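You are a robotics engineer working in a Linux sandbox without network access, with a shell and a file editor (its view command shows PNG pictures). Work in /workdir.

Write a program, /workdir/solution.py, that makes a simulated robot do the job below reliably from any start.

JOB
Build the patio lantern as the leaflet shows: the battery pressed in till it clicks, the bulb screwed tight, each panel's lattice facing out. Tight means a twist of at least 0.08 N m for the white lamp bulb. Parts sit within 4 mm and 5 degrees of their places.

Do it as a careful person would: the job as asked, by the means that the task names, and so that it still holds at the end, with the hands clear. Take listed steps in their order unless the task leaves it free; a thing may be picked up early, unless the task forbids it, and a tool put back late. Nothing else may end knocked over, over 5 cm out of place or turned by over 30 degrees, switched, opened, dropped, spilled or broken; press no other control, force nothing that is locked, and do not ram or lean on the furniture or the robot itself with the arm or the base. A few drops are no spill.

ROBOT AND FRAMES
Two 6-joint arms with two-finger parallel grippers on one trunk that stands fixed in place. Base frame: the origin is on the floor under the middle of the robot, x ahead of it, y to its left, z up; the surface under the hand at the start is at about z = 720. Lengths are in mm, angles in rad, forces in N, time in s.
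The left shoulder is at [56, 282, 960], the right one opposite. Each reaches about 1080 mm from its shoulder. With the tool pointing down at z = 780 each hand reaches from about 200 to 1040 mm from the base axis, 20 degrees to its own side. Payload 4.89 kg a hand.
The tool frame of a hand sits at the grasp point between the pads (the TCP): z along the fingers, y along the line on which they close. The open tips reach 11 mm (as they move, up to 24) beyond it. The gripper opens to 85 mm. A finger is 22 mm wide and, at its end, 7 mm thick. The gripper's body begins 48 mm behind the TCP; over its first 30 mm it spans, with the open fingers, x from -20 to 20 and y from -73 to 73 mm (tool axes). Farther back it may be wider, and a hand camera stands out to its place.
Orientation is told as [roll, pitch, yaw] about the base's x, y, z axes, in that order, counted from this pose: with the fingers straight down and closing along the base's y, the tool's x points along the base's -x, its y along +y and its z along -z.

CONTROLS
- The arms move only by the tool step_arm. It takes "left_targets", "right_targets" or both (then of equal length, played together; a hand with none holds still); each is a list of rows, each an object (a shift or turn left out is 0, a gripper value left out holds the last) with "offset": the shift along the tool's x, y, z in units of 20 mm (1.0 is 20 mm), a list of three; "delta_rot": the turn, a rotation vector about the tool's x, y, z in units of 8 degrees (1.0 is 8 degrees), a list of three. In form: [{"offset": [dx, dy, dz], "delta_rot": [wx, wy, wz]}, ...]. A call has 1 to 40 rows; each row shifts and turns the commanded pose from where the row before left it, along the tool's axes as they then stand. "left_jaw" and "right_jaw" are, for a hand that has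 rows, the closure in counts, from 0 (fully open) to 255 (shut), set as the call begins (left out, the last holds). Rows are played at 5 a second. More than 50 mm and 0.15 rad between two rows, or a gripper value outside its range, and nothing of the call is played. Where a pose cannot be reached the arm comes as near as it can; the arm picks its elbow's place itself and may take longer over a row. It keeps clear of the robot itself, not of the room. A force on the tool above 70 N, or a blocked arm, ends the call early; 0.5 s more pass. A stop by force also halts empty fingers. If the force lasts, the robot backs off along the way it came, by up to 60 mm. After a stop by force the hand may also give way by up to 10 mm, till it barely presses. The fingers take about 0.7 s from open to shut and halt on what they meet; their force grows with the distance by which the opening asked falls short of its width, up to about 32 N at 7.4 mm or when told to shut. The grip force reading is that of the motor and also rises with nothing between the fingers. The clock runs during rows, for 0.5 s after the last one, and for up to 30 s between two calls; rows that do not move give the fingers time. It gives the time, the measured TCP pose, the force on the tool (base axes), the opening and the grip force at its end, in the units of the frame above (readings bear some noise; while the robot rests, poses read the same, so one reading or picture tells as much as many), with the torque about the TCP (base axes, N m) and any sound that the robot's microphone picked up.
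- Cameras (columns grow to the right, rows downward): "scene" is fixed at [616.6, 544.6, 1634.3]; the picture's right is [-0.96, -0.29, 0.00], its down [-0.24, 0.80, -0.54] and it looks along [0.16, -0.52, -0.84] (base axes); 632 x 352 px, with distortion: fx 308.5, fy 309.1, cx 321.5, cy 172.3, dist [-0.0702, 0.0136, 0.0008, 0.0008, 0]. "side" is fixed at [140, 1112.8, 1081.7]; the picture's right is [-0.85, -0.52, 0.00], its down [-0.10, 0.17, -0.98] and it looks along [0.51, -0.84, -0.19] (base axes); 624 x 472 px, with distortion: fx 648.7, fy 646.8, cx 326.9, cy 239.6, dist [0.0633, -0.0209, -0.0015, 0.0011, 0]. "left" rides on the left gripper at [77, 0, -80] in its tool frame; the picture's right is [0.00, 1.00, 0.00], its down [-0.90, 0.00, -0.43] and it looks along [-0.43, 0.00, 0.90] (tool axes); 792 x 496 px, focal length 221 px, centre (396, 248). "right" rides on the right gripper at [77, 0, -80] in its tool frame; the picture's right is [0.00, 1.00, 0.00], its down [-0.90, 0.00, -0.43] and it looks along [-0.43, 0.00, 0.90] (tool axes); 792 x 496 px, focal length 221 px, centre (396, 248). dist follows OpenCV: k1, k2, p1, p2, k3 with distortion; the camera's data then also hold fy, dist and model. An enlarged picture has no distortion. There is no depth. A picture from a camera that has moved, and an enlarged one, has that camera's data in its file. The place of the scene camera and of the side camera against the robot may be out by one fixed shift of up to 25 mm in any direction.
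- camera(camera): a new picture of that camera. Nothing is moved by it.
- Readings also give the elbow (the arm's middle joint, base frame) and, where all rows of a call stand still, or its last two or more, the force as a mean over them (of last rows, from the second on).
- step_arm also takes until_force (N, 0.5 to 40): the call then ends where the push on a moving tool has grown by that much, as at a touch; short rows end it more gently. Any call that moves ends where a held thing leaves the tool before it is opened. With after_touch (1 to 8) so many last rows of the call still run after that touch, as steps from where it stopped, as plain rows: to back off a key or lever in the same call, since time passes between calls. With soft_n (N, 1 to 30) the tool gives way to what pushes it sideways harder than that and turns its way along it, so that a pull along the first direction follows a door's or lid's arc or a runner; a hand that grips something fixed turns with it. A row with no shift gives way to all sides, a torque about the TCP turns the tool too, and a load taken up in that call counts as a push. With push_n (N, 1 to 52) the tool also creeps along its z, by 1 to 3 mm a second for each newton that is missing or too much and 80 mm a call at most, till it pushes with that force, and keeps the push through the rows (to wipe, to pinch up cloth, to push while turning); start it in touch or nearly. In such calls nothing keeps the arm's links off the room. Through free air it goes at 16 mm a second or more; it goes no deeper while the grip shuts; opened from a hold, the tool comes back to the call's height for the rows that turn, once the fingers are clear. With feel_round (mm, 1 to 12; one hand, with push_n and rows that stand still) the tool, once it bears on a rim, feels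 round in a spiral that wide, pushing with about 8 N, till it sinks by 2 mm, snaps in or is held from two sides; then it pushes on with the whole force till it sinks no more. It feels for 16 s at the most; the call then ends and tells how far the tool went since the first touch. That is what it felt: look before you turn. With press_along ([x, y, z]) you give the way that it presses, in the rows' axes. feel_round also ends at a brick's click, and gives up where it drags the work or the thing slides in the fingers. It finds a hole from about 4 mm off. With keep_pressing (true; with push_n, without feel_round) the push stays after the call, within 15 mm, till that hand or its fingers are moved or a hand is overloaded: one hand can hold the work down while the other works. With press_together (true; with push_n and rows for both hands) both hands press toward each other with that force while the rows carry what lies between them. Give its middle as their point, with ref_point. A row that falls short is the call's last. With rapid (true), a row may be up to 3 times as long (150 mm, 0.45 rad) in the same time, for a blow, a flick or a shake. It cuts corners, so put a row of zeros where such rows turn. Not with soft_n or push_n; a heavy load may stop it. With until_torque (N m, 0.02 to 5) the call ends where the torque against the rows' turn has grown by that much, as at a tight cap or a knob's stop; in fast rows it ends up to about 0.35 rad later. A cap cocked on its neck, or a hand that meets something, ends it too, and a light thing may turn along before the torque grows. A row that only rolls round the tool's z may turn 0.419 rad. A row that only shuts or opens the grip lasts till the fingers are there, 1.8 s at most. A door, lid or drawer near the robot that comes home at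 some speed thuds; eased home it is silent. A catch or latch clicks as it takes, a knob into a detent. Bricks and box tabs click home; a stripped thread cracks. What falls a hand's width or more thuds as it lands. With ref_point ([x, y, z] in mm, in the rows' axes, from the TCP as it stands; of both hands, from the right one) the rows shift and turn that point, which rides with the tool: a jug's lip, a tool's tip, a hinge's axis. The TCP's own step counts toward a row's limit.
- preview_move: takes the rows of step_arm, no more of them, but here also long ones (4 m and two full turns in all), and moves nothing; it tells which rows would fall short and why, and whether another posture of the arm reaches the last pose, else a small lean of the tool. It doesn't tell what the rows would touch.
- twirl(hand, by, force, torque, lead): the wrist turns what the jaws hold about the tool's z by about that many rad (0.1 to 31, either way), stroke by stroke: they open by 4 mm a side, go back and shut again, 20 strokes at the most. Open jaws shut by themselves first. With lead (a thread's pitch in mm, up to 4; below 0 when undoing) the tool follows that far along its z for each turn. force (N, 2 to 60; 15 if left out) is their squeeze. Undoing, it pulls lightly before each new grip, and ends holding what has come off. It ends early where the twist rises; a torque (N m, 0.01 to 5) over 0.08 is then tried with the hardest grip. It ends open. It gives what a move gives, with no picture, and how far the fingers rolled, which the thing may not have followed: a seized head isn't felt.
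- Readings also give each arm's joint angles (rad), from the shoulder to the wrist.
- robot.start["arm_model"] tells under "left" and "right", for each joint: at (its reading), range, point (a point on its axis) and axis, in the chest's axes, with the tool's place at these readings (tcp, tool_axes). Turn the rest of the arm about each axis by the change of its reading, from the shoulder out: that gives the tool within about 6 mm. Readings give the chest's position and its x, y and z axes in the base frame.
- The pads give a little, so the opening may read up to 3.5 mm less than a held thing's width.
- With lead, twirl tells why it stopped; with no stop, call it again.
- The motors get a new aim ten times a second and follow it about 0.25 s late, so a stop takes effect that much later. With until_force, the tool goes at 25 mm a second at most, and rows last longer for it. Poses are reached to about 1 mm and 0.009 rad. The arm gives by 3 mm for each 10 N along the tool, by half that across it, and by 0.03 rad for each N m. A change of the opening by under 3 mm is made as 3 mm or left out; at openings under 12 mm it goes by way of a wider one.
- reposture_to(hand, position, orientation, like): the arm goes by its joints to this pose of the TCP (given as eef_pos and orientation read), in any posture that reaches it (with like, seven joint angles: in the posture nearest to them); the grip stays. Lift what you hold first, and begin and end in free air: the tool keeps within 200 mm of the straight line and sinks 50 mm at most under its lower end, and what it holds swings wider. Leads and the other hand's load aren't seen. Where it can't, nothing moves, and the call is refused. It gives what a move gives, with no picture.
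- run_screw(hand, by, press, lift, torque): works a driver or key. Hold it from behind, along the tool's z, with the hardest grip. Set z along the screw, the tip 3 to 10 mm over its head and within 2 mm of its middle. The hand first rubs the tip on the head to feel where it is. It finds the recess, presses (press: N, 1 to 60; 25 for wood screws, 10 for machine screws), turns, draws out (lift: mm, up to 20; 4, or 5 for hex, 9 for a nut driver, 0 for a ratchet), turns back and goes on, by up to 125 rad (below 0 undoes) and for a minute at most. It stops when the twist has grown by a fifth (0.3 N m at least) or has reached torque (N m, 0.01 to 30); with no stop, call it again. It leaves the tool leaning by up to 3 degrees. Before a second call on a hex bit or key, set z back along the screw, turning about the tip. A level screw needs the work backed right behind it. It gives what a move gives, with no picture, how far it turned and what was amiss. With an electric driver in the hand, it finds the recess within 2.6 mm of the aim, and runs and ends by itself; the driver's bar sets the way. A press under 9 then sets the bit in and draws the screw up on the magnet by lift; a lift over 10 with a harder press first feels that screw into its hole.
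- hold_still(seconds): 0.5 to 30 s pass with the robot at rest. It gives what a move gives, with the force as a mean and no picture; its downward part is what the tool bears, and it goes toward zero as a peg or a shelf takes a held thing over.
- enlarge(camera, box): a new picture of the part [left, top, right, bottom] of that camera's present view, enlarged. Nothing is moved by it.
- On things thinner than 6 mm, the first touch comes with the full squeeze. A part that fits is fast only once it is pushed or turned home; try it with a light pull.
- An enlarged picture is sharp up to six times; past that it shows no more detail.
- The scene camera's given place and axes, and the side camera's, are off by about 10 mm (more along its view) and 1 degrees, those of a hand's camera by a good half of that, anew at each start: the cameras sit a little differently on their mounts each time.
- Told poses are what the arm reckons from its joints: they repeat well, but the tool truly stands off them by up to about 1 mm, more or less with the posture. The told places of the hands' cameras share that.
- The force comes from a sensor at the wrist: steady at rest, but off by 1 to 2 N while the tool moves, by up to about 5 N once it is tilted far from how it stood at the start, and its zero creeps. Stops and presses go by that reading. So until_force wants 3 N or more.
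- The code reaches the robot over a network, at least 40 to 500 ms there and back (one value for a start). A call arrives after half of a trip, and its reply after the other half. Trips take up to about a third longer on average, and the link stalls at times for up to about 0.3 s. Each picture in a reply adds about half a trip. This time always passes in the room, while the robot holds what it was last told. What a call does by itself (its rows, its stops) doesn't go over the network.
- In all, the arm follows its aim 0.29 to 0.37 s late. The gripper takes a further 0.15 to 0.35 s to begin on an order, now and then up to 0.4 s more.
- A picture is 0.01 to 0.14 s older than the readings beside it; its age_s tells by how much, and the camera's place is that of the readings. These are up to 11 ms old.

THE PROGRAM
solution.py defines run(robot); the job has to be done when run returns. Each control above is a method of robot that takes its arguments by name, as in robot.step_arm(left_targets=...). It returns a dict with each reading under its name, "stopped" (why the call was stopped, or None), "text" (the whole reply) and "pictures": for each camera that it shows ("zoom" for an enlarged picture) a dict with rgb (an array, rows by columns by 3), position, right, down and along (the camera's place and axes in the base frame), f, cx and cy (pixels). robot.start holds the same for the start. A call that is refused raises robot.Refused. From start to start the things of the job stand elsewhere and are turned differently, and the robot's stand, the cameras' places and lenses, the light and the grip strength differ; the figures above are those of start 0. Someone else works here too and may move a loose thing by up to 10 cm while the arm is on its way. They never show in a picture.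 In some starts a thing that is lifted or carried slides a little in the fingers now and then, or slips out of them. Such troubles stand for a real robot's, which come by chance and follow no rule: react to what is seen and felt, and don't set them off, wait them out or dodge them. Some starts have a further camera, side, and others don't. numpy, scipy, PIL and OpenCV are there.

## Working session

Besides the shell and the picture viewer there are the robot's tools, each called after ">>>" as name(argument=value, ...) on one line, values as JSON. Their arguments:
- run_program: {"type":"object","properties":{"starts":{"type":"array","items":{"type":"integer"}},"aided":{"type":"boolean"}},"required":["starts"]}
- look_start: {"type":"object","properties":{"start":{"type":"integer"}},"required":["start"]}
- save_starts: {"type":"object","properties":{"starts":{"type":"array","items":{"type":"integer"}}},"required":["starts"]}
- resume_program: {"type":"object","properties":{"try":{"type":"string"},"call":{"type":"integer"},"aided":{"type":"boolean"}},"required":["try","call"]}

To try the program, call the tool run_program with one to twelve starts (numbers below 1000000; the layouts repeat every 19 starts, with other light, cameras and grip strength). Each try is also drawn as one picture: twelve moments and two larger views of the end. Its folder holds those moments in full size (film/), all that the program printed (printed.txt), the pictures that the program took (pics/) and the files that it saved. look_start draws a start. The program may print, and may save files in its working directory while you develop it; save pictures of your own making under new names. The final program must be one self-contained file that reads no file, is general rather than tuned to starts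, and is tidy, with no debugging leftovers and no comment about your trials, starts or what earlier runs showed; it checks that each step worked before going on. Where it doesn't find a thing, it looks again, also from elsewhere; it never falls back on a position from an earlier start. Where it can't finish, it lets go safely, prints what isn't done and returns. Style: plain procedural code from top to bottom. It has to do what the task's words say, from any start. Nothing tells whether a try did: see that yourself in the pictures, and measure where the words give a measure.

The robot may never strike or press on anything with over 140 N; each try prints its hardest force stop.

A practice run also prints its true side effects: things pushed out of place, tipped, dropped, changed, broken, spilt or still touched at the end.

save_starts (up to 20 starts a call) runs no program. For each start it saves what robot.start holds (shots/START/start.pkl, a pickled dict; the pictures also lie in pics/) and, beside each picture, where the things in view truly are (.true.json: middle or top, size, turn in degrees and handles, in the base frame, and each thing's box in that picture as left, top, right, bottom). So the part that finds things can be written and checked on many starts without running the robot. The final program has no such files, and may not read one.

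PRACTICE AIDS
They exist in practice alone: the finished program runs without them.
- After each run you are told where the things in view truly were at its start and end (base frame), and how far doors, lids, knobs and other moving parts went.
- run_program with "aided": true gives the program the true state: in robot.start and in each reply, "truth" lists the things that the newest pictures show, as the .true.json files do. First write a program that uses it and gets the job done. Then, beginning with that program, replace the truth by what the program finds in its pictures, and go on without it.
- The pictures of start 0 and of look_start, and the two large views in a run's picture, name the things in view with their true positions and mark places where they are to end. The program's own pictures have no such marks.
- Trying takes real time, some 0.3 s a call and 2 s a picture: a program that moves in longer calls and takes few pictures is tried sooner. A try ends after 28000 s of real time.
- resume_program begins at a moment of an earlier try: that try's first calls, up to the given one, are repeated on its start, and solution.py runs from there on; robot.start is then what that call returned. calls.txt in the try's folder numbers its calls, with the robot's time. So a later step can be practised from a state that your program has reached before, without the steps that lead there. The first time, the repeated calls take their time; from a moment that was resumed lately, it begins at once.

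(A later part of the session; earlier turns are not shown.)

>>> run_program(starts=[44,45,46,47,48,49,50,51,52,53,54,55], aided=true)

```text
start 44: the program ran to its end; ended at 977 s after 455 calls; force stops 0; side effects: none; picture: runs/023_start44/film.png
truly, at the start (base frame, mm): lantern base middle [735.0, 74.0, 743.0], turned -171.0 degrees; grooved post middle [840.0, -83.0, 808.0], turned -67.0 degrees; grooved post middle [864.0, -140.0, 808.0], turned -67.0 degrees; grooved post middle [889.0, -197.0, 808.0], turned -67.0 degrees; grooved post middle [913.0, -254.0, 808.0], turned -67.0 degrees; lattice panel middle [815.0, 436.0, 797.0], turned 10.0 degrees; lattice panel middle [825.0, 377.0, 797.0], turned 10.0 degrees; lattice panel middle [836.0, 318.0, 797.0], turned 10.0 degrees; lattice panel middle [847.0, 259.0, 797.0], turned 10.0 degrees; lantern roof middle [679.0, -215.0, 748.0], turned -94.0 degrees; green battery pack middle [636.0, 481.0, 731.0], turned 43.0 degrees; white lamp bulb middle [585.0, 248.0, 738.0], turned 14.0 degrees; panel holder middle [830.0, 352.0, 734.0], turned 10.0 degrees; post holder middle [877.0, -169.0, 737.0], turned 23.0 degrees
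truly, at the end (base frame, mm): lantern base middle [735.0, 74.0, 743.0], turned -172.0 degrees; grooved post middle [669.0, 123.0, 812.0], turned -82.0 degrees; grooved post middle [686.0, 8.0, 812.0], turned 8.0 degrees; grooved post middle [784.0, 139.0, 812.0], turned 8.0 degrees; grooved post middle [801.0, 25.0, 812.0], turned 8.0 degrees; lattice panel middle [792.0, 82.0, 819.0], turned 98.0 degrees; lattice panel middle [743.0, 17.0, 819.0], turned 8.0 degrees; lattice panel middle [727.0, 131.0, 819.0], turned -172.0 degrees; lattice panel middle [677.0, 65.0, 819.0], turned -81.0 degrees; lantern roof middle [735.0, 73.0, 907.0], turned -82.0 degrees; green battery pack middle [730.0, 106.0, 752.0], turned -172.0 degrees; white lamp bulb middle [737.0, 62.0, 793.0], turned 13.0 degrees
The lantern is built.

start 45: the program ran to its end; ended at 1149 s after 439 calls; force stops 0; side effects: none; picture: runs/023_start45/film.png
truly, at the start (base frame, mm): lantern base middle [799.0, 32.0, 743.0], turned 75.0 degrees; grooved post middle [793.0, -128.0, 808.0], turned -89.0 degrees; grooved post middle [795.0, -190.0, 808.0], turned -89.0 degrees; grooved post middle [796.0, -252.0, 808.0], turned -89.0 degrees; grooved post middle [798.0, -314.0, 808.0], turned -89.0 degrees; lattice panel middle [727.0, 389.0, 797.0], turned 15.0 degrees; lattice panel middle [743.0, 331.0, 797.0], turned 15.0 degrees; lattice panel middle [758.0, 273.0, 797.0], turned 15.0 degrees; lattice panel middle [774.0, 215.0, 797.0], turned 15.0 degrees; lantern roof middle [636.0, -300.0, 748.0], turned -103.0 degrees; green battery pack middle [579.0, 300.0, 731.0], turned -33.0 degrees; white lamp bulb middle [582.0, 420.0, 738.0], turned 61.0 degrees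; panel holder middle [749.0, 306.0, 734.0], turned 15.0 degrees; post holder middle [796.0, -221.0, 737.0], turned 1.0 degrees
truly, at the end (base frame, mm): lantern base middle [769.0, 44.0, 743.0], turned 90.0 degrees; grooved post middle [711.0, -14.0, 812.0], turned -90.0 degrees; grooved post middle [711.0, 102.0, 812.0], turned 180.0 degrees; grooved post middle [827.0, -14.0, 812.0], turned -179.0 degrees; grooved post middle [827.0, 102.0, 812.0], turned 180.0 degrees; lattice panel middle [828.0, 44.0, 819.0], turned 90.0 degrees; lattice panel middle [770.0, 103.0, 819.0], turned 180.0 degrees; lattice panel middle [768.0, -14.0, 819.0], turned 0.0 degrees; lattice panel middle [711.0, 45.0, 819.0], turned -90.0 degrees; lantern roof middle [770.0, 44.0, 907.0], turned -90.0 degrees; green battery pack middle [801.0, 44.0, 752.0], turned -90.0 degrees; white lamp bulb middle [757.0, 44.0, 793.0], turned 59.0 degrees
The lantern is built.

start 46: the program ran to its end; ended at 998 s after 433 calls; force stops 0; side effects: none; picture: runs/023_start46/film.png
truly, at the start (base frame, mm): lantern base middle [832.0, -62.0, 743.0], turned 81.0 degrees; grooved post middle [815.0, -276.0, 808.0], turned -69.0 degrees; grooved post middle [837.0, -334.0, 808.0], turned -69.0 degrees; grooved post middle [859.0, -392.0, 808.0], turned -69.0 degrees; grooved post middle [881.0, -450.0, 808.0], turned -69.0 degrees; lattice panel middle [805.0, 303.0, 797.0], turned -7.0 degrees; lattice panel middle [797.0, 244.0, 797.0], turned -7.0 degrees; lattice panel middle [789.0, 184.0, 797.0], turned -7.0 degrees; lattice panel middle [781.0, 125.0, 797.0], turned -7.0 degrees; lantern roof middle [638.0, -329.0, 748.0], turned -103.0 degrees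; green battery pack middle [611.0, 243.0, 731.0], turned 144.0 degrees; white lamp bulb middle [633.0, 133.0, 738.0], turned 54.0 degrees; panel holder middle [794.0, 218.0, 734.0], turned -7.0 degrees; post holder middle [848.0, -363.0, 737.0], turned 21.0 degrees
truly, at the end (base frame, mm): lantern base middle [730.0, -62.0, 743.0], turned 90.0 degrees; grooved post middle [672.0, -120.0, 812.0], turned -91.0 degrees; grooved post middle [672.0, -4.0, 812.0], turned 0.0 degrees; grooved post middle [788.0, -120.0, 812.0], turned 0.0 degrees; grooved post middle [787.0, -4.0, 812.0], turned 0.0 degrees; lattice panel middle [787.0, -62.0, 819.0], turned 90.0 degrees; lattice panel middle [730.0, -119.0, 819.0], turned 0.0 degrees; lattice panel middle [730.0, -4.0, 819.0], turned 179.0 degrees; lattice panel middle [672.0, -62.0, 819.0], turned -90.0 degrees; lantern roof middle [730.0, -62.0, 907.0], turned -90.0 degrees; green battery pack middle [762.0, -62.0, 752.0], turned -90.0 degrees; white lamp bulb middle [718.0, -62.0, 793.0], turned 59.0 degrees
The lantern is built.

start 47: the program ran to its end; ended at 1139 s after 458 calls; force stops 0; side effects: none; picture: runs/023_start47/film.png
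truly, at the start (base frame, mm): lantern base middle [918.0, -27.0, 743.0], turned 161.0 degrees; grooved post middle [874.0, -212.0, 808.0], turned -69.0 degrees; grooved post middle [897.0, -270.0, 808.0], turned -69.0 degrees; grooved post middle [919.0, -328.0, 808.0], turned -69.0 degrees; grooved post middle [941.0, -386.0, 808.0], turned -69.0 degrees; lattice panel middle [864.0, 385.0, 797.0], turned 8.0 degrees; lattice panel middle [872.0, 326.0, 797.0], turned 8.0 degrees; lattice panel middle [880.0, 266.0, 797.0], turned 8.0 degrees; lattice panel middle [888.0, 207.0, 797.0], turned 8.0 degrees; lantern roof middle [687.0, -89.0, 748.0], turned 113.0 degrees; green battery pack middle [660.0, 106.0, 731.0], turned -19.0 degrees; white lamp bulb middle [672.0, 332.0, 738.0], turned 118.0 degrees; panel holder middle [876.0, 300.0, 734.0], turned 8.0 degrees; post holder middle [908.0, -299.0, 737.0], turned 21.0 degrees
truly, at the end (base frame, mm): lantern base middle [752.0, 38.0, 743.0], turned 135.0 degrees; grooved post middle [670.0, 37.0, 812.0], turned -45.0 degrees; grooved post middle [752.0, 120.0, 812.0], turned 45.0 degrees; grooved post middle [753.0, -45.0, 812.0], turned 45.0 degrees; grooved post middle [835.0, 38.0, 812.0], turned 45.0 degrees; lattice panel middle [794.0, -4.0, 819.0], turned 46.0 degrees; lattice panel middle [794.0, 79.0, 819.0], turned 135.0 degrees; lattice panel middle [711.0, -4.0, 819.0], turned -45.0 degrees; lattice panel middle [711.0, 79.0, 819.0], turned -135.0 degrees; lantern roof middle [752.0, 37.0, 907.0], turned 135.0 degrees; green battery pack middle [775.0, 60.0, 752.0], turned 135.0 degrees; white lamp bulb middle [744.0, 29.0, 793.0], turned -16.0 degrees
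The lantern is built.

start 48: the program ran to its end; ended at 1016 s after 457 calls; force stops 0; side effects: none; picture: runs/023_start48/film.png
truly, at the start (base frame, mm): lantern base middle [844.0, -37.0, 743.0], turned 56.0 degrees; grooved post middle [859.0, -238.0, 808.0], turned -67.0 degrees; grooved post middle [883.0, -295.0, 808.0], turned -67.0 degrees; grooved post middle [908.0, -352.0, 808.0], turned -67.0 degrees; grooved post middle [932.0, -409.0, 808.0], turned -67.0 degrees; lattice panel middle [832.0, 313.0, 797.0], turned -6.0 degrees; lattice panel middle [826.0, 254.0, 797.0], turned -6.0 degrees; lattice panel middle [820.0, 194.0, 797.0], turned -6.0 degrees; lattice panel middle [814.0, 134.0, 797.0], turned -6.0 degrees; lantern roof middle [695.0, -288.0, 748.0], turned -84.0 degrees; green battery pack middle [629.0, 82.0, 731.0], turned 124.0 degrees; white lamp bulb middle [630.0, -27.0, 738.0], turned -99.0 degrees; panel holder middle [823.0, 228.0, 734.0], turned -6.0 degrees; post holder middle [896.0, -323.0, 737.0], turned 23.0 degrees
truly, at the end (base frame, mm): lantern base middle [696.0, -35.0, 743.0], turned 41.0 degrees; grooved post middle [614.0, -30.0, 812.0], turned -49.0 degrees; grooved post middle [690.0, -117.0, 812.0], turned 42.0 degrees; grooved post middle [701.0, 46.0, 812.0], turned 41.0 degrees; grooved post middle [778.0, -41.0, 812.0], turned 41.0 degrees; lattice panel middle [740.0, 3.0, 819.0], turned 131.0 degrees; lattice panel middle [734.0, -79.0, 820.0], turned 41.0 degrees; lattice panel middle [657.0, 8.0, 820.0], turned -139.0 degrees; lattice panel middle [652.0, -74.0, 819.0], turned -49.0 degrees; lantern roof middle [696.0, -37.0, 907.0], turned -49.0 degrees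; green battery pack middle [717.0, -59.0, 752.0], turned -139.0 degrees; white lamp bulb middle [688.0, -26.0, 793.0], turned 35.0 degrees
The lantern is built.

start 49: the program ran to its end; ended at 1023 s after 423 calls; force stops 0; side effects: none; picture: runs/023_start49/film.png
truly, at the start (base frame, mm): lantern base middle [745.0, 39.0, 743.0], turned 169.0 degrees; grooved post middle [719.0, -167.0, 808.0], turned -73.0 degrees; grooved post middle [738.0, -226.0, 808.0], turned -73.0 degrees; grooved post middle [756.0, -285.0, 808.0], turned -73.0 degrees; grooved post middle [775.0, -344.0, 808.0], turned -73.0 degrees; lattice panel middle [729.0, 375.0, 797.0], turned -14.0 degrees; lattice panel middle [714.0, 317.0, 797.0], turned -14.0 degrees; lattice panel middle [700.0, 259.0, 797.0], turned -14.0 degrees; lattice panel middle [686.0, 201.0, 797.0], turned -14.0 degrees; lantern roof middle [569.0, -266.0, 748.0], turned 87.0 degrees; green battery pack middle [548.0, 427.0, 731.0], turned 4.0 degrees; white lamp bulb middle [456.0, 314.0, 738.0], turned 44.0 degrees; panel holder middle [708.0, 292.0, 734.0], turned -14.0 degrees; post holder middle [747.0, -255.0, 737.0], turned 17.0 degrees; leaflet middle [966.0, 89.0, 853.0], turned -91.0 degrees
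truly, at the end (base frame, mm): lantern base middle [717.0, 27.0, 743.0], turned 166.0 degrees; grooved post middle [647.0, -15.0, 812.0], turned -104.0 degrees; grooved post middle [674.0, 97.0, 812.0], turned -14.0 degrees; grooved post middle [760.0, -43.0, 812.0], turned -13.0 degrees; grooved post middle [787.0, 70.0, 812.0], turned -14.0 degrees; lattice panel middle [774.0, 13.0, 819.0], turned 76.0 degrees; lattice panel middle [731.0, 83.0, 819.0], turned 166.0 degrees; lattice panel middle [703.0, -29.0, 819.0], turned -14.0 degrees; lattice panel middle [661.0, 41.0, 819.0], turned -104.0 degrees; lantern roof middle [717.0, 26.0, 907.0], turned 76.0 degrees; green battery pack middle [725.0, 59.0, 752.0], turned -14.0 degrees; white lamp bulb middle [715.0, 16.0, 793.0], turned 57.0 degrees
The lantern is built.

start 50: the program ran to its end; ended at 837 s after 396 calls; force stops 0; side effects: none; picture: runs/023_start50/film.png
truly, at the start (base frame, mm): lantern base middle [750.0, -47.0, 743.0], turned -83.0 degrees; grooved post middle [829.0, -249.0, 808.0], turned -112.0 degrees; grooved post middle [805.0, -307.0, 808.0], turned -112.0 degrees; grooved post middle [782.0, -364.0, 808.0], turned -112.0 degrees; grooved post middle [759.0, -422.0, 808.0], turned -112.0 degrees; lattice panel middle [761.0, 295.0, 797.0], turned 11.0 degrees; lattice panel middle [772.0, 236.0, 797.0], turned 11.0 degrees; lattice panel middle [783.0, 177.0, 797.0], turned 11.0 degrees; lattice panel middle [794.0, 118.0, 797.0], turned 11.0 degrees; lantern roof middle [602.0, -253.0, 748.0], turned 99.0 degrees; green battery pack middle [609.0, 115.0, 731.0], turned -67.0 degrees; white lamp bulb middle [565.0, 285.0, 738.0], turned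 -143.0 degrees; post holder middle [794.0, -335.0, 737.0], turned -22.0 degrees; panel holder middle [777.0, 211.0, 734.0], turned 11.0 degrees
truly, at the end (base frame, mm): lantern base middle [750.0, -47.0, 743.0], turned -83.0 degrees; grooved post middle [685.0, 4.0, 812.0], turned -83.0 degrees; grooved post middle [698.0, -111.0, 812.0], turned -173.0 degrees; grooved post middle [800.0, 17.0, 812.0], turned -173.0 degrees; grooved post middle [814.0, -98.0, 812.0], turned -174.0 degrees; lattice panel middle [808.0, -41.0, 819.0], turned 97.0 degrees; lattice panel middle [755.0, -104.0, 819.0], turned 6.0 degrees; lattice panel middle [743.0, 11.0, 819.0], turned -173.0 degrees; lattice panel middle [691.0, -53.0, 820.0], turned -83.0 degrees; lantern roof middle [750.0, -48.0, 907.0], turned 97.0 degrees; green battery pack middle [718.0, -51.0, 752.0], turned 96.0 degrees; white lamp bulb middle [761.0, -46.0, 793.0], turned 11.0 degrees
The lantern is built.

start 51: the program ran to its end; ended at 1140 s after 463 calls; force stops 0; side effects: none; picture: runs/023_start51/film.png
truly, at the start (base frame, mm): lantern base middle [829.0, -26.0, 743.0], turned -118.0 degrees; grooved post middle [975.0, -198.0, 808.0], turned -117.0 degrees; grooved post middle [947.0, -254.0, 808.0], turned -117.0 degrees; grooved post middle [918.0, -309.0, 808.0], turned -117.0 degrees; grooved post middle [890.0, -364.0, 808.0], turned -117.0 degrees; lattice panel middle [890.0, 353.0, 797.0], turned -12.0 degrees; lattice panel middle [877.0, 295.0, 797.0], turned -12.0 degrees; lattice panel middle [865.0, 236.0, 797.0], turned -12.0 degrees; lattice panel middle [852.0, 177.0, 797.0], turned -12.0 degrees; lantern roof middle [726.0, -271.0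, 748.0], turned -97.0 degrees; green battery pack middle [669.0, 293.0, 731.0], turned 101.0 degrees; white lamp bulb middle [643.0, 117.0, 738.0], turned -135.0 degrees; panel holder middle [872.0, 269.0, 734.0], turned -12.0 degrees; post holder middle [933.0, -281.0, 737.0], turned -27.0 degrees
truly, at the end (base frame, mm): lantern base middle [741.0, 17.0, 743.0], turned -125.0 degrees; grooved post middle [660.0, 2.0, 812.0], turned -35.0 degrees; grooved post middle [726.0, 98.0, 812.0], turned -125.0 degrees; grooved post middle [755.0, -64.0, 812.0], turned -125.0 degrees; grooved post middle [821.0, 32.0, 812.0], turned -123.0 degrees; lattice panel middle [789.0, -17.0, 819.0], turned 55.0 degrees; lattice panel middle [773.0, 64.0, 819.0], turned 145.0 degrees; lattice panel middle [707.0, -31.0, 819.0], turned -35.0 degrees; lattice panel middle [693.0, 51.0, 819.0], turned -125.0 degrees; lantern roof middle [741.0, 17.0, 907.0], turned -35.0 degrees; green battery pack middle [714.0, 35.0, 752.0], turned -125.0 degrees; white lamp bulb middle [751.0, 10.0, 793.0], turned 124.0 degrees
The lantern is built.

start 52: the program ran to its end; ended at 1012 s after 431 calls; force stops 0; side effects: none; picture: runs/023_start52/film.png
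truly, at the start (base frame, mm): lantern base middle [696.0, 22.0, 743.0], turned -13.0 degrees; grooved post middle [800.0, -166.0, 808.0], turned -110.0 degrees; grooved post middle [778.0, -224.0, 808.0], turned -110.0 degrees; grooved post middle [757.0, -282.0, 808.0], turned -110.0 degrees; grooved post middle [735.0, -340.0, 808.0], turned -110.0 degrees; lattice panel middle [768.0, 385.0, 797.0], turned -20.0 degrees; lattice panel middle [748.0, 329.0, 797.0], turned -20.0 degrees; lattice panel middle [728.0, 272.0, 797.0], turned -20.0 degrees; lattice panel middle [708.0, 216.0, 797.0], turned -20.0 degrees; lantern roof middle [559.0, -254.0, 748.0], turned 125.0 degrees; green battery pack middle [540.0, 300.0, 731.0], turned 87.0 degrees; white lamp bulb middle [529.0, 416.0, 738.0], turned -81.0 degrees; panel holder middle [739.0, 304.0, 734.0], turned -20.0 degrees; post holder middle [767.0, -253.0, 737.0], turned -20.0 degrees; leaflet middle [979.0, 13.0, 853.0], turned -89.0 degrees
truly, at the end (base frame, mm): lantern base middle [695.0, 22.0, 743.0], turned -13.0 degrees; grooved post middle [626.0, -22.0, 812.0], turned -103.0 degrees; grooved post middle [652.0, 91.0, 812.0], turned 167.0 degrees; grooved post middle [739.0, -48.0, 812.0], turned 167.0 degrees; grooved post middle [765.0, 66.0, 812.0], turned 167.0 degrees; lattice panel middle [751.0, 10.0, 819.0], turned 77.0 degrees; lattice panel middle [708.0, 79.0, 819.0], turned 167.0 degrees; lattice panel middle [682.0, -35.0, 819.0], turned -13.0 degrees; lattice panel middle [638.0, 34.0, 819.0], turned -103.0 degrees; lantern roof middle [695.0, 21.0, 907.0], turned 77.0 degrees; green battery pack middle [688.0, -9.0, 752.0], turned 167.0 degrees; white lamp bulb middle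 [698.0, 34.0, 793.0], turned 113.0 degrees
The lantern is built.

start 53: the program ran to its end; ended at 965 s after 432 calls; force stops 0; side effects: none; picture: runs/023_start53/film.png
truly, at the start (base frame, mm): lantern base middle [772.0, -74.0, 743.0], turned -172.0 degrees; grooved post middle [850.0, -278.0, 808.0], turned -88.0 degrees; grooved post middle [853.0, -339.0, 808.0], turned -88.0 degrees; grooved post middle [855.0, -401.0, 808.0], turned -88.0 degrees; grooved post middle [858.0, -463.0, 808.0], turned -88.0 degrees; lattice panel middle [893.0, 249.0, 797.0], turned -30.0 degrees; lattice panel middle [863.0, 197.0, 797.0], turned -30.0 degrees; lattice panel middle [833.0, 145.0, 797.0], turned -30.0 degrees; lattice panel middle [804.0, 93.0, 797.0], turned -30.0 degrees; lantern roof middle [632.0, -320.0, 748.0], turned 177.0 degrees; green battery pack middle [576.0, 217.0, 731.0], turned 93.0 degrees; white lamp bulb middle [637.0, -106.0, 738.0], turned -10.0 degrees; post holder middle [854.0, -370.0, 737.0], turned 2.0 degrees
truly, at the end (base frame, mm): lantern base middle [701.0, -74.0, 743.0], turned -176.0 degrees; grooved post middle [639.0, -20.0, 812.0], turned -87.0 degrees; grooved post middle [647.0, -135.0, 812.0], turned 4.0 degrees; grooved post middle [755.0, -13.0, 812.0], turned 4.0 degrees; grooved post middle [762.0, -129.0, 812.0], turned 5.0 degrees; lattice panel middle [759.0, -71.0, 819.0], turned 93.0 degrees; lattice panel middle [704.0, -132.0, 819.0], turned 3.0 degrees; lattice panel middle [697.0, -16.0, 819.0], turned -177.0 degrees; lattice panel middle [643.0, -77.0, 819.0], turned -87.0 degrees; lantern roof middle [702.0, -75.0, 907.0], turned -177.0 degrees; green battery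 pack middle [699.0, -42.0, 752.0], turned -177.0 degrees; white lamp bulb middle [702.0, -86.0, 793.0], turned 96.0 degrees
The lantern is built.

start 54: the program ran to its end; ended at 1025 s after 463 calls; force stops 0; side effects: none; picture: runs/023_start54/film.png
truly, at the start (base frame, mm): lantern base middle [804.0, -84.0, 743.0], turned -87.0 degrees; grooved post middle [971.0, -249.0, 808.0], turned -109.0 degrees; grooved post middle [950.0, -308.0, 808.0], turned -109.0 degrees; grooved post middle [930.0, -366.0, 808.0], turned -109.0 degrees; grooved post middle [910.0, -425.0, 808.0], turned -109.0 degrees; lattice panel middle [823.0, 275.0, 797.0], turned 19.0 degrees; lattice panel middle [843.0, 219.0, 797.0], turned 19.0 degrees; lattice panel middle [863.0, 162.0, 797.0], turned 19.0 degrees; lattice panel middle [883.0, 105.0, 797.0], turned 19.0 degrees; lantern roof middle [739.0, -356.0, 748.0], turned 93.0 degrees; green battery pack middle [701.0, 144.0, 731.0], turned 107.0 degrees; white lamp bulb middle [602.0, 16.0, 738.0], turned 154.0 degrees
truly, at the end (base frame, mm): lantern base middle [709.0, -46.0, 743.0], turned -85.0 degrees; grooved post middle [646.0, 7.0, 812.0], turned -85.0 degrees; grooved post middle [656.0, -108.0, 812.0], turned -176.0 degrees; grooved post middle [761.0, 17.0, 812.0], turned -175.0 degrees; grooved post middle [771.0, -100.0, 812.0], turned -175.0 degrees; lattice panel middle [766.0, -41.0, 819.0], turned 95.0 degrees; lattice panel middle [713.0, -105.0, 819.0], turned 4.0 degrees; lattice panel middle [704.0, 12.0, 819.0], turned -175.0 degrees; lattice panel middle [651.0, -50.0, 819.0], turned -85.0 degrees; lantern roof middle [710.0, -47.0, 907.0], turned 95.0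 degrees; green battery pack middle [677.0, -49.0, 752.0], turned 95.0 degrees; white lamp bulb middle [720.0, -45.0, 793.0], turned 109.0 degrees
The lantern is built.

start 55: the program ran to its end; ended at 883 s after 417 calls; force stops 0; side effects: none; picture: runs/023_start55/film.png
truly, at the start (base frame, mm): lantern base middle [845.0, -20.0, 743.0], turned -6.0 degrees; grooved post middle [891.0, -185.0, 808.0], turned -70.0 degrees; grooved post middle [913.0, -243.0, 808.0], turned -70.0 degrees; grooved post middle [934.0, -301.0, 808.0], turned -70.0 degrees; grooved post middle [956.0, -360.0, 808.0], turned -70.0 degrees; lattice panel middle [878.0, 394.0, 797.0], turned -15.0 degrees; lattice panel middle [863.0, 336.0, 797.0], turned -15.0 degrees; lattice panel middle [847.0, 278.0, 797.0], turned -15.0 degrees; lattice panel middle [831.0, 221.0, 797.0], turned -15.0 degrees; lantern roof middle [704.0, -333.0, 748.0], turned 24.0 degrees; green battery pack middle [623.0, 161.0, 731.0], turned 1.0 degrees; white lamp bulb middle [631.0, 57.0, 738.0], turned 129.0 degrees; post holder middle [923.0, -272.0, 737.0], turned 20.0 degrees
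truly, at the end (base frame, mm): lantern base middle [758.0, 8.0, 743.0], turned -5.0 degrees; grooved post middle [695.0, -45.0, 812.0], turned -95.0 degrees; grooved post middle [705.0, 71.0, 812.0], turned -5.0 degrees; grooved post middle [810.0, -55.0, 812.0], turned -5.0 degrees; grooved post middle [821.0, 60.0, 812.0], turned -95.0 degrees; lattice panel middle [816.0, 2.0, 819.0], turned 85.0 degrees; lattice panel middle [762.0, 66.0, 819.0], turned 174.0 degrees; lattice panel middle [752.0, -50.0, 819.0], turned -5.0 degrees; lattice panel middle [700.0, 14.0, 820.0], turned -95.0 degrees; lantern roof middle [758.0, 8.0, 907.0], turned -5.0 degrees; green battery pack middle [755.0, -24.0, 752.0], turned 175.0 degrees; white lamp bulb middle [759.0, 20.0, 793.0], turned 78.0 degrees
The lantern is built.
```

```bash
cd /workdir; grep -H '>>>' runs/023_start*/trace.txt | grep -v 'lantern is built' | sed 's/runs.023_//;s/.trace.txt//'; ls runs/023_start44 | grep -v '^v0' ; grep -c feel_round runs/023_start*/trace.txt | tr '\n' ' '; grep -h 'screw_bulb' runs/023_start4[4-7]/trace.txt | cut -c1-420
```

```text
start44:>>> Setback: the battery slipped out of the fingers.
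start44:>>> Setback: a post is out of its place.
start45:>>> Setback: the post slipped out of the fingers.
start46:>>> Setback: the battery is not where it was.
start51:>>> Setback: the bulb is not where it was.
start53:>>> Setback: the battery is not where it was.
start54:>>> Setback: the bulb is not where it was.
calls.txt
film
film.png
pics
printed.txt
solution.py
trace.txt
runs/023_start44/trace.txt:0 runs/023_start45/trace.txt:0 runs/023_start46/trace.txt:0 runs/023_start47/trace.txt:0 runs/023_start48/trace.txt:0 runs/023_start49/trace.txt:0 runs/023_start50/trace.txt:0 runs/023_start51/trace.txt:1 runs/023_start52/trace.txt:0 runs/023_start53/trace.txt:0 runs/023_start54/trace.txt:0 runs/023_start55/trace.txt:1 157 t=391 l install/screw_bulb 10 {'push_n': 6, 'until_torque': 0.15} [737.1  62.4 819.8] F [-0.5  1.3  7. ] o 34.8 HELD bulb d=[-1.2 -0.7  1.1] tilt=0/0 
158 t=472 l install/screw_bulb 0 {'hand': 'left', 'by': 25, 'lead': 1.75, 'torque': 0.15} [736.6  61.6 816.6] F [ 1.4  0.1 -0.1] o 51.6  ['fingers rolled: 16.476', 'strokes: 8', 'stopped: the twist at the wrist rose to the torque asked for']
163 t=474 l install/screw_bulb 10 {'push_n': 6, 'until_torque': 0.15} [757.5  43.6 819.6] F [-4.8 -1.8  5.3] o 36.0 HELD bulb d=[ 0.2 -0.7  0.9] tilt=0/0 
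164 t=553 l install/screw_bulb 0 {'hand': 'left', 'by': 25, 'lead': 1.75, 'torque': 0.15} [757.3  43.7 815.7] F [-0.5  0.5 -0.9] o 53.3  ['fingers rolled: 16.703', 'strokes: 8', 'stopped: the twist at the wrist rose to the torque asked for']
169 t=449 l install/screw_bulb 10 {'push_n': 6, 'until_torque': 0.15} [718.  -62.4 820.2] F [-0.7 -2.2  6.6] o 34.8 HELD bulb d=[ 0.2 -0.   1.5] tilt=0/0 
170 t=523 l install/screw_bulb 0 {'hand': 'left', 'by': 25, 'lead': 1.75, 'torque': 0.15} [717.7 -62.5 816.6] F [0.  0.4 0.5] o 51.2  ['fingers rolled: 16.354', 'strokes: 8', 'stopped: the twist at the wrist rose to the torque asked for']
191 t=518 l install/screw_bulb 10 {'push_n': 6, 'until_torque': 0.15} [743.7  28.5 819.8] F [-2.   1.2  5.5] o 34.9 HELD bulb d=[ 0.1 -0.7  0.4] tilt=0/0 
192 t=597 l install/screw_bulb 0 {'hand': 'left', 'by': 25, 'lead': 1.75, 'torque': 0.15} [743.9  28.6 816.4] F [-0.4  0.2  0.4] o 51.8  ['fingers rolled: 16.511', 'strokes: 8', 'stopped: the twist at the wrist rose to the torque asked for']
```

View /workdir/runs/023_start48/film.png

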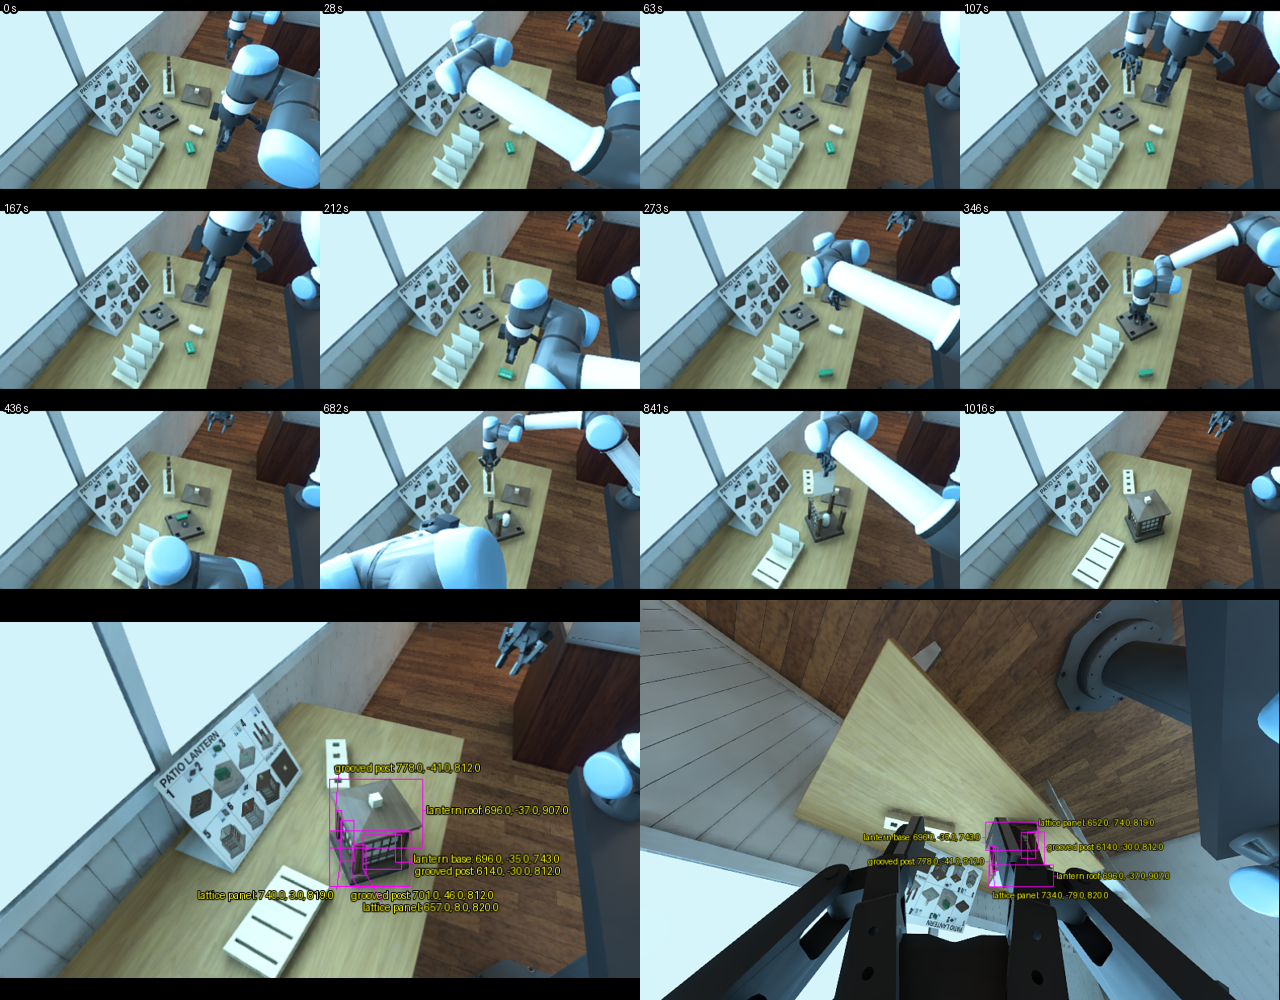

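```bash
cd /workdir && grep -n -B22 -A40 'a post is out of its place' runs/023_start44/trace.txt | grep -v cand | cut -c1-210
```

```text
750-327 t=745 l reach_for/go/glide 2  [836.8 311.  895.8] F [0.4 0.2 0.6] o 28.8  
751-328 t=747 l pick_up/take_hold/glide 8 {'until_force': 8} [836.  313.6 861. ] F [ 0.9 -0.4  0.2] o 28.8  
752-329 t=749 l take_hold/close_on/set_jaws 2 {'left_jaw': 255} [835.9 313.7 861. ] F [0.9 0.4 0.3] o 4.4  
753-330 t=751 l pick_up/go/glide 7  [835.  320.8 910.6] F [ 0.6 -0.4  0.4] o 4.4 HELD panel d=[-0.3  0.1 25.5] tilt=0/0 
754-331 t=752 l insert/carry/travel 4  [ 834.7  320.5 1054.9] F [-0.2 -0.5 -1. ] o 4.4 HELD panel d=[-0.7  0.3 25.8] tilt=0/0 
755-332 t=761 l insert/carry/travel 38  [ 727.7  131.  1044.7] F [1.2 0.3 0.3] o 4.4 HELD panel d=[-0.1 -0.9 24.6] tilt=1/0 
756-333 look_with_both/close_up/picture_of enlarge {'camera': 'left', 'box': [213, 129, 695, 431]}
757-334 look_with_both/close_up/picture_of enlarge {'camera': 'right', 'box': [232, 64, 560, 269]}
758-      fit [333, 334] panel 0.78 d=[ 0.   0.2 21.5] yaw=0.2 tilt=1.1/1
759-      fit [333, 334] base 0.71 d=[-1.1 -0.3  0.4] yaw=-0.2 tilt=0.1/0
760-      vote 333 12 0
761-      vote 334 12 1.0
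762-      fit [333, 334] post 0.64 d=[-1.2  3.4 -0.2] yaw=0.5 tilt=0.2/4
763-      fit [333, 334] post 0.92 d=[-0.8 -1.2 -0.3] yaw=0.8 tilt=3.2/4
764-      fit [333, 334] post 0.57 d=[-0.1  4.1 -1.4] yaw=-0.7 tilt=0.2/4
765-      fit [333, 334] post 0.92 d=[-1.2 -0.9 -1.6] yaw=-0.8 tilt=3.8/4
766-      fit [333, 334] post 0.52 d=[-1.1  2.3 -0.2] yaw=-0.4 tilt=0.2/3
767-      fit [333, 334] post 0.95 d=[-1.  -1.1 -0.2] yaw=0.0 tilt=2.4/3
768-      fit [333, 334] post 0.94 d=[-0.8 -0.7 -0.4] yaw=-2.1 tilt=0.4/0
769-      fit [333, 334] panel 0.56 d=[-1.   2.5  0.5] yaw=0.3 tilt=0.4/3
770-      fit [333, 334] panel 0.88 d=[-1.1  4.5 -2.7] yaw=0.7 tilt=0.1/4
771-      span 114.2 z 907 amiss ['post']
772:>>> Setback: a post is out of its place.
773-335 t=763 l get_clear 2  [ 728.   131.  1080.7] F [ 0.1 -0.6  0. ] o 4.4 HELD panel d=[-0.3  0.1 21.5] tilt=1/1 
774-left mount [-5.3  1.   0.2] [0.25, -0.33, -0.18]
775-right mount [-0.   8.2  1.2] [-0.11, -0.01, -0.06]
776-  base d=[-1.1 -0.3  0.4] yaw=-0.2 tilt=0.1/0
777-  leaflet d=[-5.9 -0.1 -0.1] yaw=-0.3 tilt=30.0/0
778-  panel holder d=[-0.3 -0.  -0.4] yaw=0.6 tilt=0.0/0
779-  post holder d=[-0.6  0.2 -0.4] yaw=-0.1 tilt=0.0/0
780-  roof d=[-0.6 -0.8 -0. ] yaw=0.1 tilt=0.0/0
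781-  battery d=[-0.5 -0.6 -0.2] yaw=-0.2 tilt=0.1/1
782-  bulb d=[-1.5 -0.1 -0.1] yaw=0.0 tilt=0.1/0
783-  post d=[-0.8 -5.2 -0.3] yaw=0.8 tilt=3.2/0
784-  post lost
785-  post d=[ 0.  -4.1 -0.2] yaw=0.0 tilt=2.4/0
786-  post d=[-0.8  0.3 -0.4] yaw=-2.1 tilt=0.4/0
787-  panel d=[ 0.1  0.2 -0. ] yaw=0.6 tilt=3.0/4
788-  panel d=[ 0.3  0.2 21.5] yaw=0.3 tilt=1.1/1
789-  panel d=[-0.  -1.5  0.5] yaw=-0.7 tilt=0.4/0
790-  panel d=[-1.1 -0.5  0.3] yaw=0.7 tilt=0.1/0
791-336 t=771 l insert/carry/travel 36  [ 813.4  440.5 1048.8] F [ 0.9 -0.3  1.3] o 4.4 HELD panel d=[-0.4 -0.7 21.6] tilt=2/0 
792-337 t=778 l insert/carry/travel 6 {'until_force': 15} [813.3 440.  906.1] F [-0.7  0.   4. ] o 4.4 HELD panel d=[-0.7  0.7 20.9] tilt=1/0 
793-338 t=780 r insert/post_watcher/travel 7  [ 742.4 -141.2 1130.8] F [-3.1  0.5  0.9] o 42.0  
794-339 t=781 r travel/settle/glide 2  [ 743.  -141.5 1129.6] F [-3.   0.7  0.4] o 42.0  
795-340 look_with_both/close_up/picture_of enlarge {'camera': 'left', 'box': [8, 139, 459, 422]}
796-341 look_with_both/close_up/picture_of enlarge {'camera': 'right', 'box': [293, 84, 488, 206]}
797-      fit [340, 341] panel 0.80 d=[-2.3 -1.5 10.3] yaw=-0.2 tilt=0.9/1
798-      fit [340, 341] panel holder 0.81 d=[-0.2 -0.2 -0.7] yaw=0.5 tilt=0.0/0
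799-      vote 340 12 0
800-      vote 341 12 1.0
801-342 t=783 l line_up/steer/glide 3 {'until_force': 5} [814.  440.4 905.8] F [0.6 0.2 0.6] o 4.4 HELD panel d=[-2.8  0.  10.2] tilt=1/1 ["stopped in row 3 (left hand): the force on the tool changed by as much
802-343 t=784 l line_up/go/glide 4  [813.6 440.2 920.9] F [ 0.4 -0.2 -0.3] o 4.4 HELD panel d=[-2.6  0.5 10.3] tilt=2/1 
803-344 look_with_both/close_up/picture_of enlarge {'camera': 'left', 'box': [46, 140, 457, 397]}
804-345 look_with_both/close_up/picture_of enlarge {'camera': 'right', 'box': [291, 83, 489, 207]}
805-      fit [344, 345] panel 0.93 d=[-1.8 -1.1 -1.5] yaw=-0.1 tilt=1.3/2
806-      fit [344, 345] panel holder 0.83 d=[-0.1 -0.4 -0.9] yaw=0.5 tilt=0.0/0
807-      vote 344 12 0
808-      vote 345 12 1.0
809-346 t=786 l line_up/steer/glide 3 {'until_force': 5} [814.9 439.6 912.6] F [0.4 0.2 0.2] o 4.4 HELD panel d=[-1.8  0.7 -0.9] tilt=0/0 
810-347 look_with_both/close_up/picture_of enlarge {'camera': 'left', 'box': [21, 125, 443, 389]}
811-348 look_with_both/close_up/picture_of enlarge {'camera': 'right', 'box': [296, 83, 485, 201]}
812-      fit [347, 348] panel 0.92 d=[-1.2 -0.8 -0.7] yaw=0.0 tilt=0.3/0
```

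```bash
cd /workdir && for s in 51 55; do grep -B6 -A4 'feel_round' runs/023_start$s/trace.txt | cut -c1-330; echo; done
```

```text
168 look_with_both/close_up/picture_of enlarge {'camera': 'right', 'box': [311, 71, 470, 170]}
      fit [167, 168] battery 0.99 d=[ 1.2  0.3 -0.4] yaw=0.3 tilt=0.2/0
      fit [167, 168] base 0.99 d=[ 0.8 -0.4  0.7] yaw=0.5 tilt=0.0/0
169 t=499 l line_up/steer/glide 2 {'until_force': 5} [714.7  34.9 801.3] F [ 0.1  1.2 -1. ] o 22.0 HELD battery d=[0.8 1.  0.4] tilt=0/0 
170 t=501 l insert/lower_in/glide 9 {'until_force': 4} [715.   34.9 790.2] F [ 0.1  2.5 -0.4] o 22.0 HELD battery d=[1.  1.2 0.3] tilt=0/0 ["stopped in row 8 (left hand): the force on the tool changed by as much as was asked; the commanded pose now lies on the row's line, as far along as the tool got"]
171 t=503 l insert/lower_in/glide 4 {'until_force': 8} [714.9  35.4 789.9] F [ 0.2  2.3 -0.1] o 22.0 HELD battery d=[ 0.5  1.4 -0. ] tilt=0/0 ["stopped in row 3 (left hand): the force on the tool changed by as much as was asked; the commanded pose now lies on the row's line, as far along as the tool got"]
172 t=506 l install/insert/lower_in 2 {'push_n': 8, 'feel_round': 4} [715.   36.1 782.9] F [0.8 1.4 0.4] o 22.0 HELD battery d=[ 0.9  1.2 -0. ] tilt=1/0 ['the left tool went since the first touch: [0.0, 0.3, -5.9]', 'stopped in row 2 (left hand): it sank and bears again, or is held from two sides; the commanded pose is now the m
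173 t=508 l install/press_battery 4 {'push_n': 22} [715.   35.5 777.5] F [-5.1  3.7 15.8] o 22.0 HELD battery d=[ 0.7  1.5 -0.4] tilt=0/0 ['heard: snap']
174 t=510 l install/let_go/set_jaws 2 {'left_jaw': 123} [714.9  35.5 777.5] F [-0.7  0.6  0.5] o 43.9  
175 t=512 l let_go/go/glide 5  [714.8  36.1 815.1] F [-0.5  0.7  0.1] o 43.9  
176 t=513 l go/settle/glide 2  [715.5  35.7 822. ] F [-0.4  0.6 -0.5] o 43.9  

184 look_with_both/close_up/picture_of enlarge {'camera': 'left', 'box': [286, 76, 498, 209]}
      fit [183, 184] post 0.96 d=[ 0.5 -0.2 -0.1] yaw=-1.1 tilt=0.4/0
      fit [183, 184] base 0.95 d=[-0.1  0.6  0.7] yaw=-0.2 tilt=0.1/0
185 t=511 r line_up/steer/glide 2 {'until_force': 5} [821.   60.6 903.3] F [-0.2 -0.7 -0.7] o 20.0 HELD post d=[ 0.7 -0.  -0.8] tilt=0/0 
186 t=513 r insert/lower_in/glide 9 {'until_force': 4} [821.   60.6 892.5] F [-0.4 -0.9  0.1] o 20.0 HELD post d=[ 0.8  0.1 -0.6] tilt=0/0 ["stopped in row 9 (right hand): the force on the tool changed by as much as was asked; the commanded pose now lies on the row's line, as far along as the tool got"]
187 t=514 r insert/lower_in/glide 4 {'until_force': 8} [820.9  60.5 892.3] F [-0.5 -0.7 -1.3] o 20.0 HELD post d=[ 0.6  0.2 -0.8] tilt=0/0 ["stopped in row 3 (right hand): the force on the tool changed by as much as was asked; the commanded pose now lies on the row's line, as far along as the tool got"]
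188 t=518 r install/insert/lower_in 2 {'push_n': 8, 'feel_round': 4} [824.3  59.8 879.7] F [-0.7 -0.9  0.4] o 20.0 HELD post d=[ 0.8 -0.3 -0.4] tilt=1/1 ['the right tool went since the first touch: [2.7, -0.7, -12.7]', 'stopped in row 2 (right hand): it sank and bears again, or is held from two sides; the commanded pose is now t
189 t=519 r install/let_go/set_jaws 2 {'right_jaw': 129} [824.4  59.8 879.8] F [-0.5 -0.6 -0.7] o 42.1  
190 t=521 r let_go/go/glide 5  [824.2  59.8 923.7] F [ 0.4  0.  -0.7] o 42.1  
191 look_with_both/close_up/picture_of enlarge {'camera': 'right', 'box': [60, 0, 563, 314]}
192 look_with_both/close_up/picture_of enlarge {'camera': 'left', 'box': [293, 76, 491, 200]}
```

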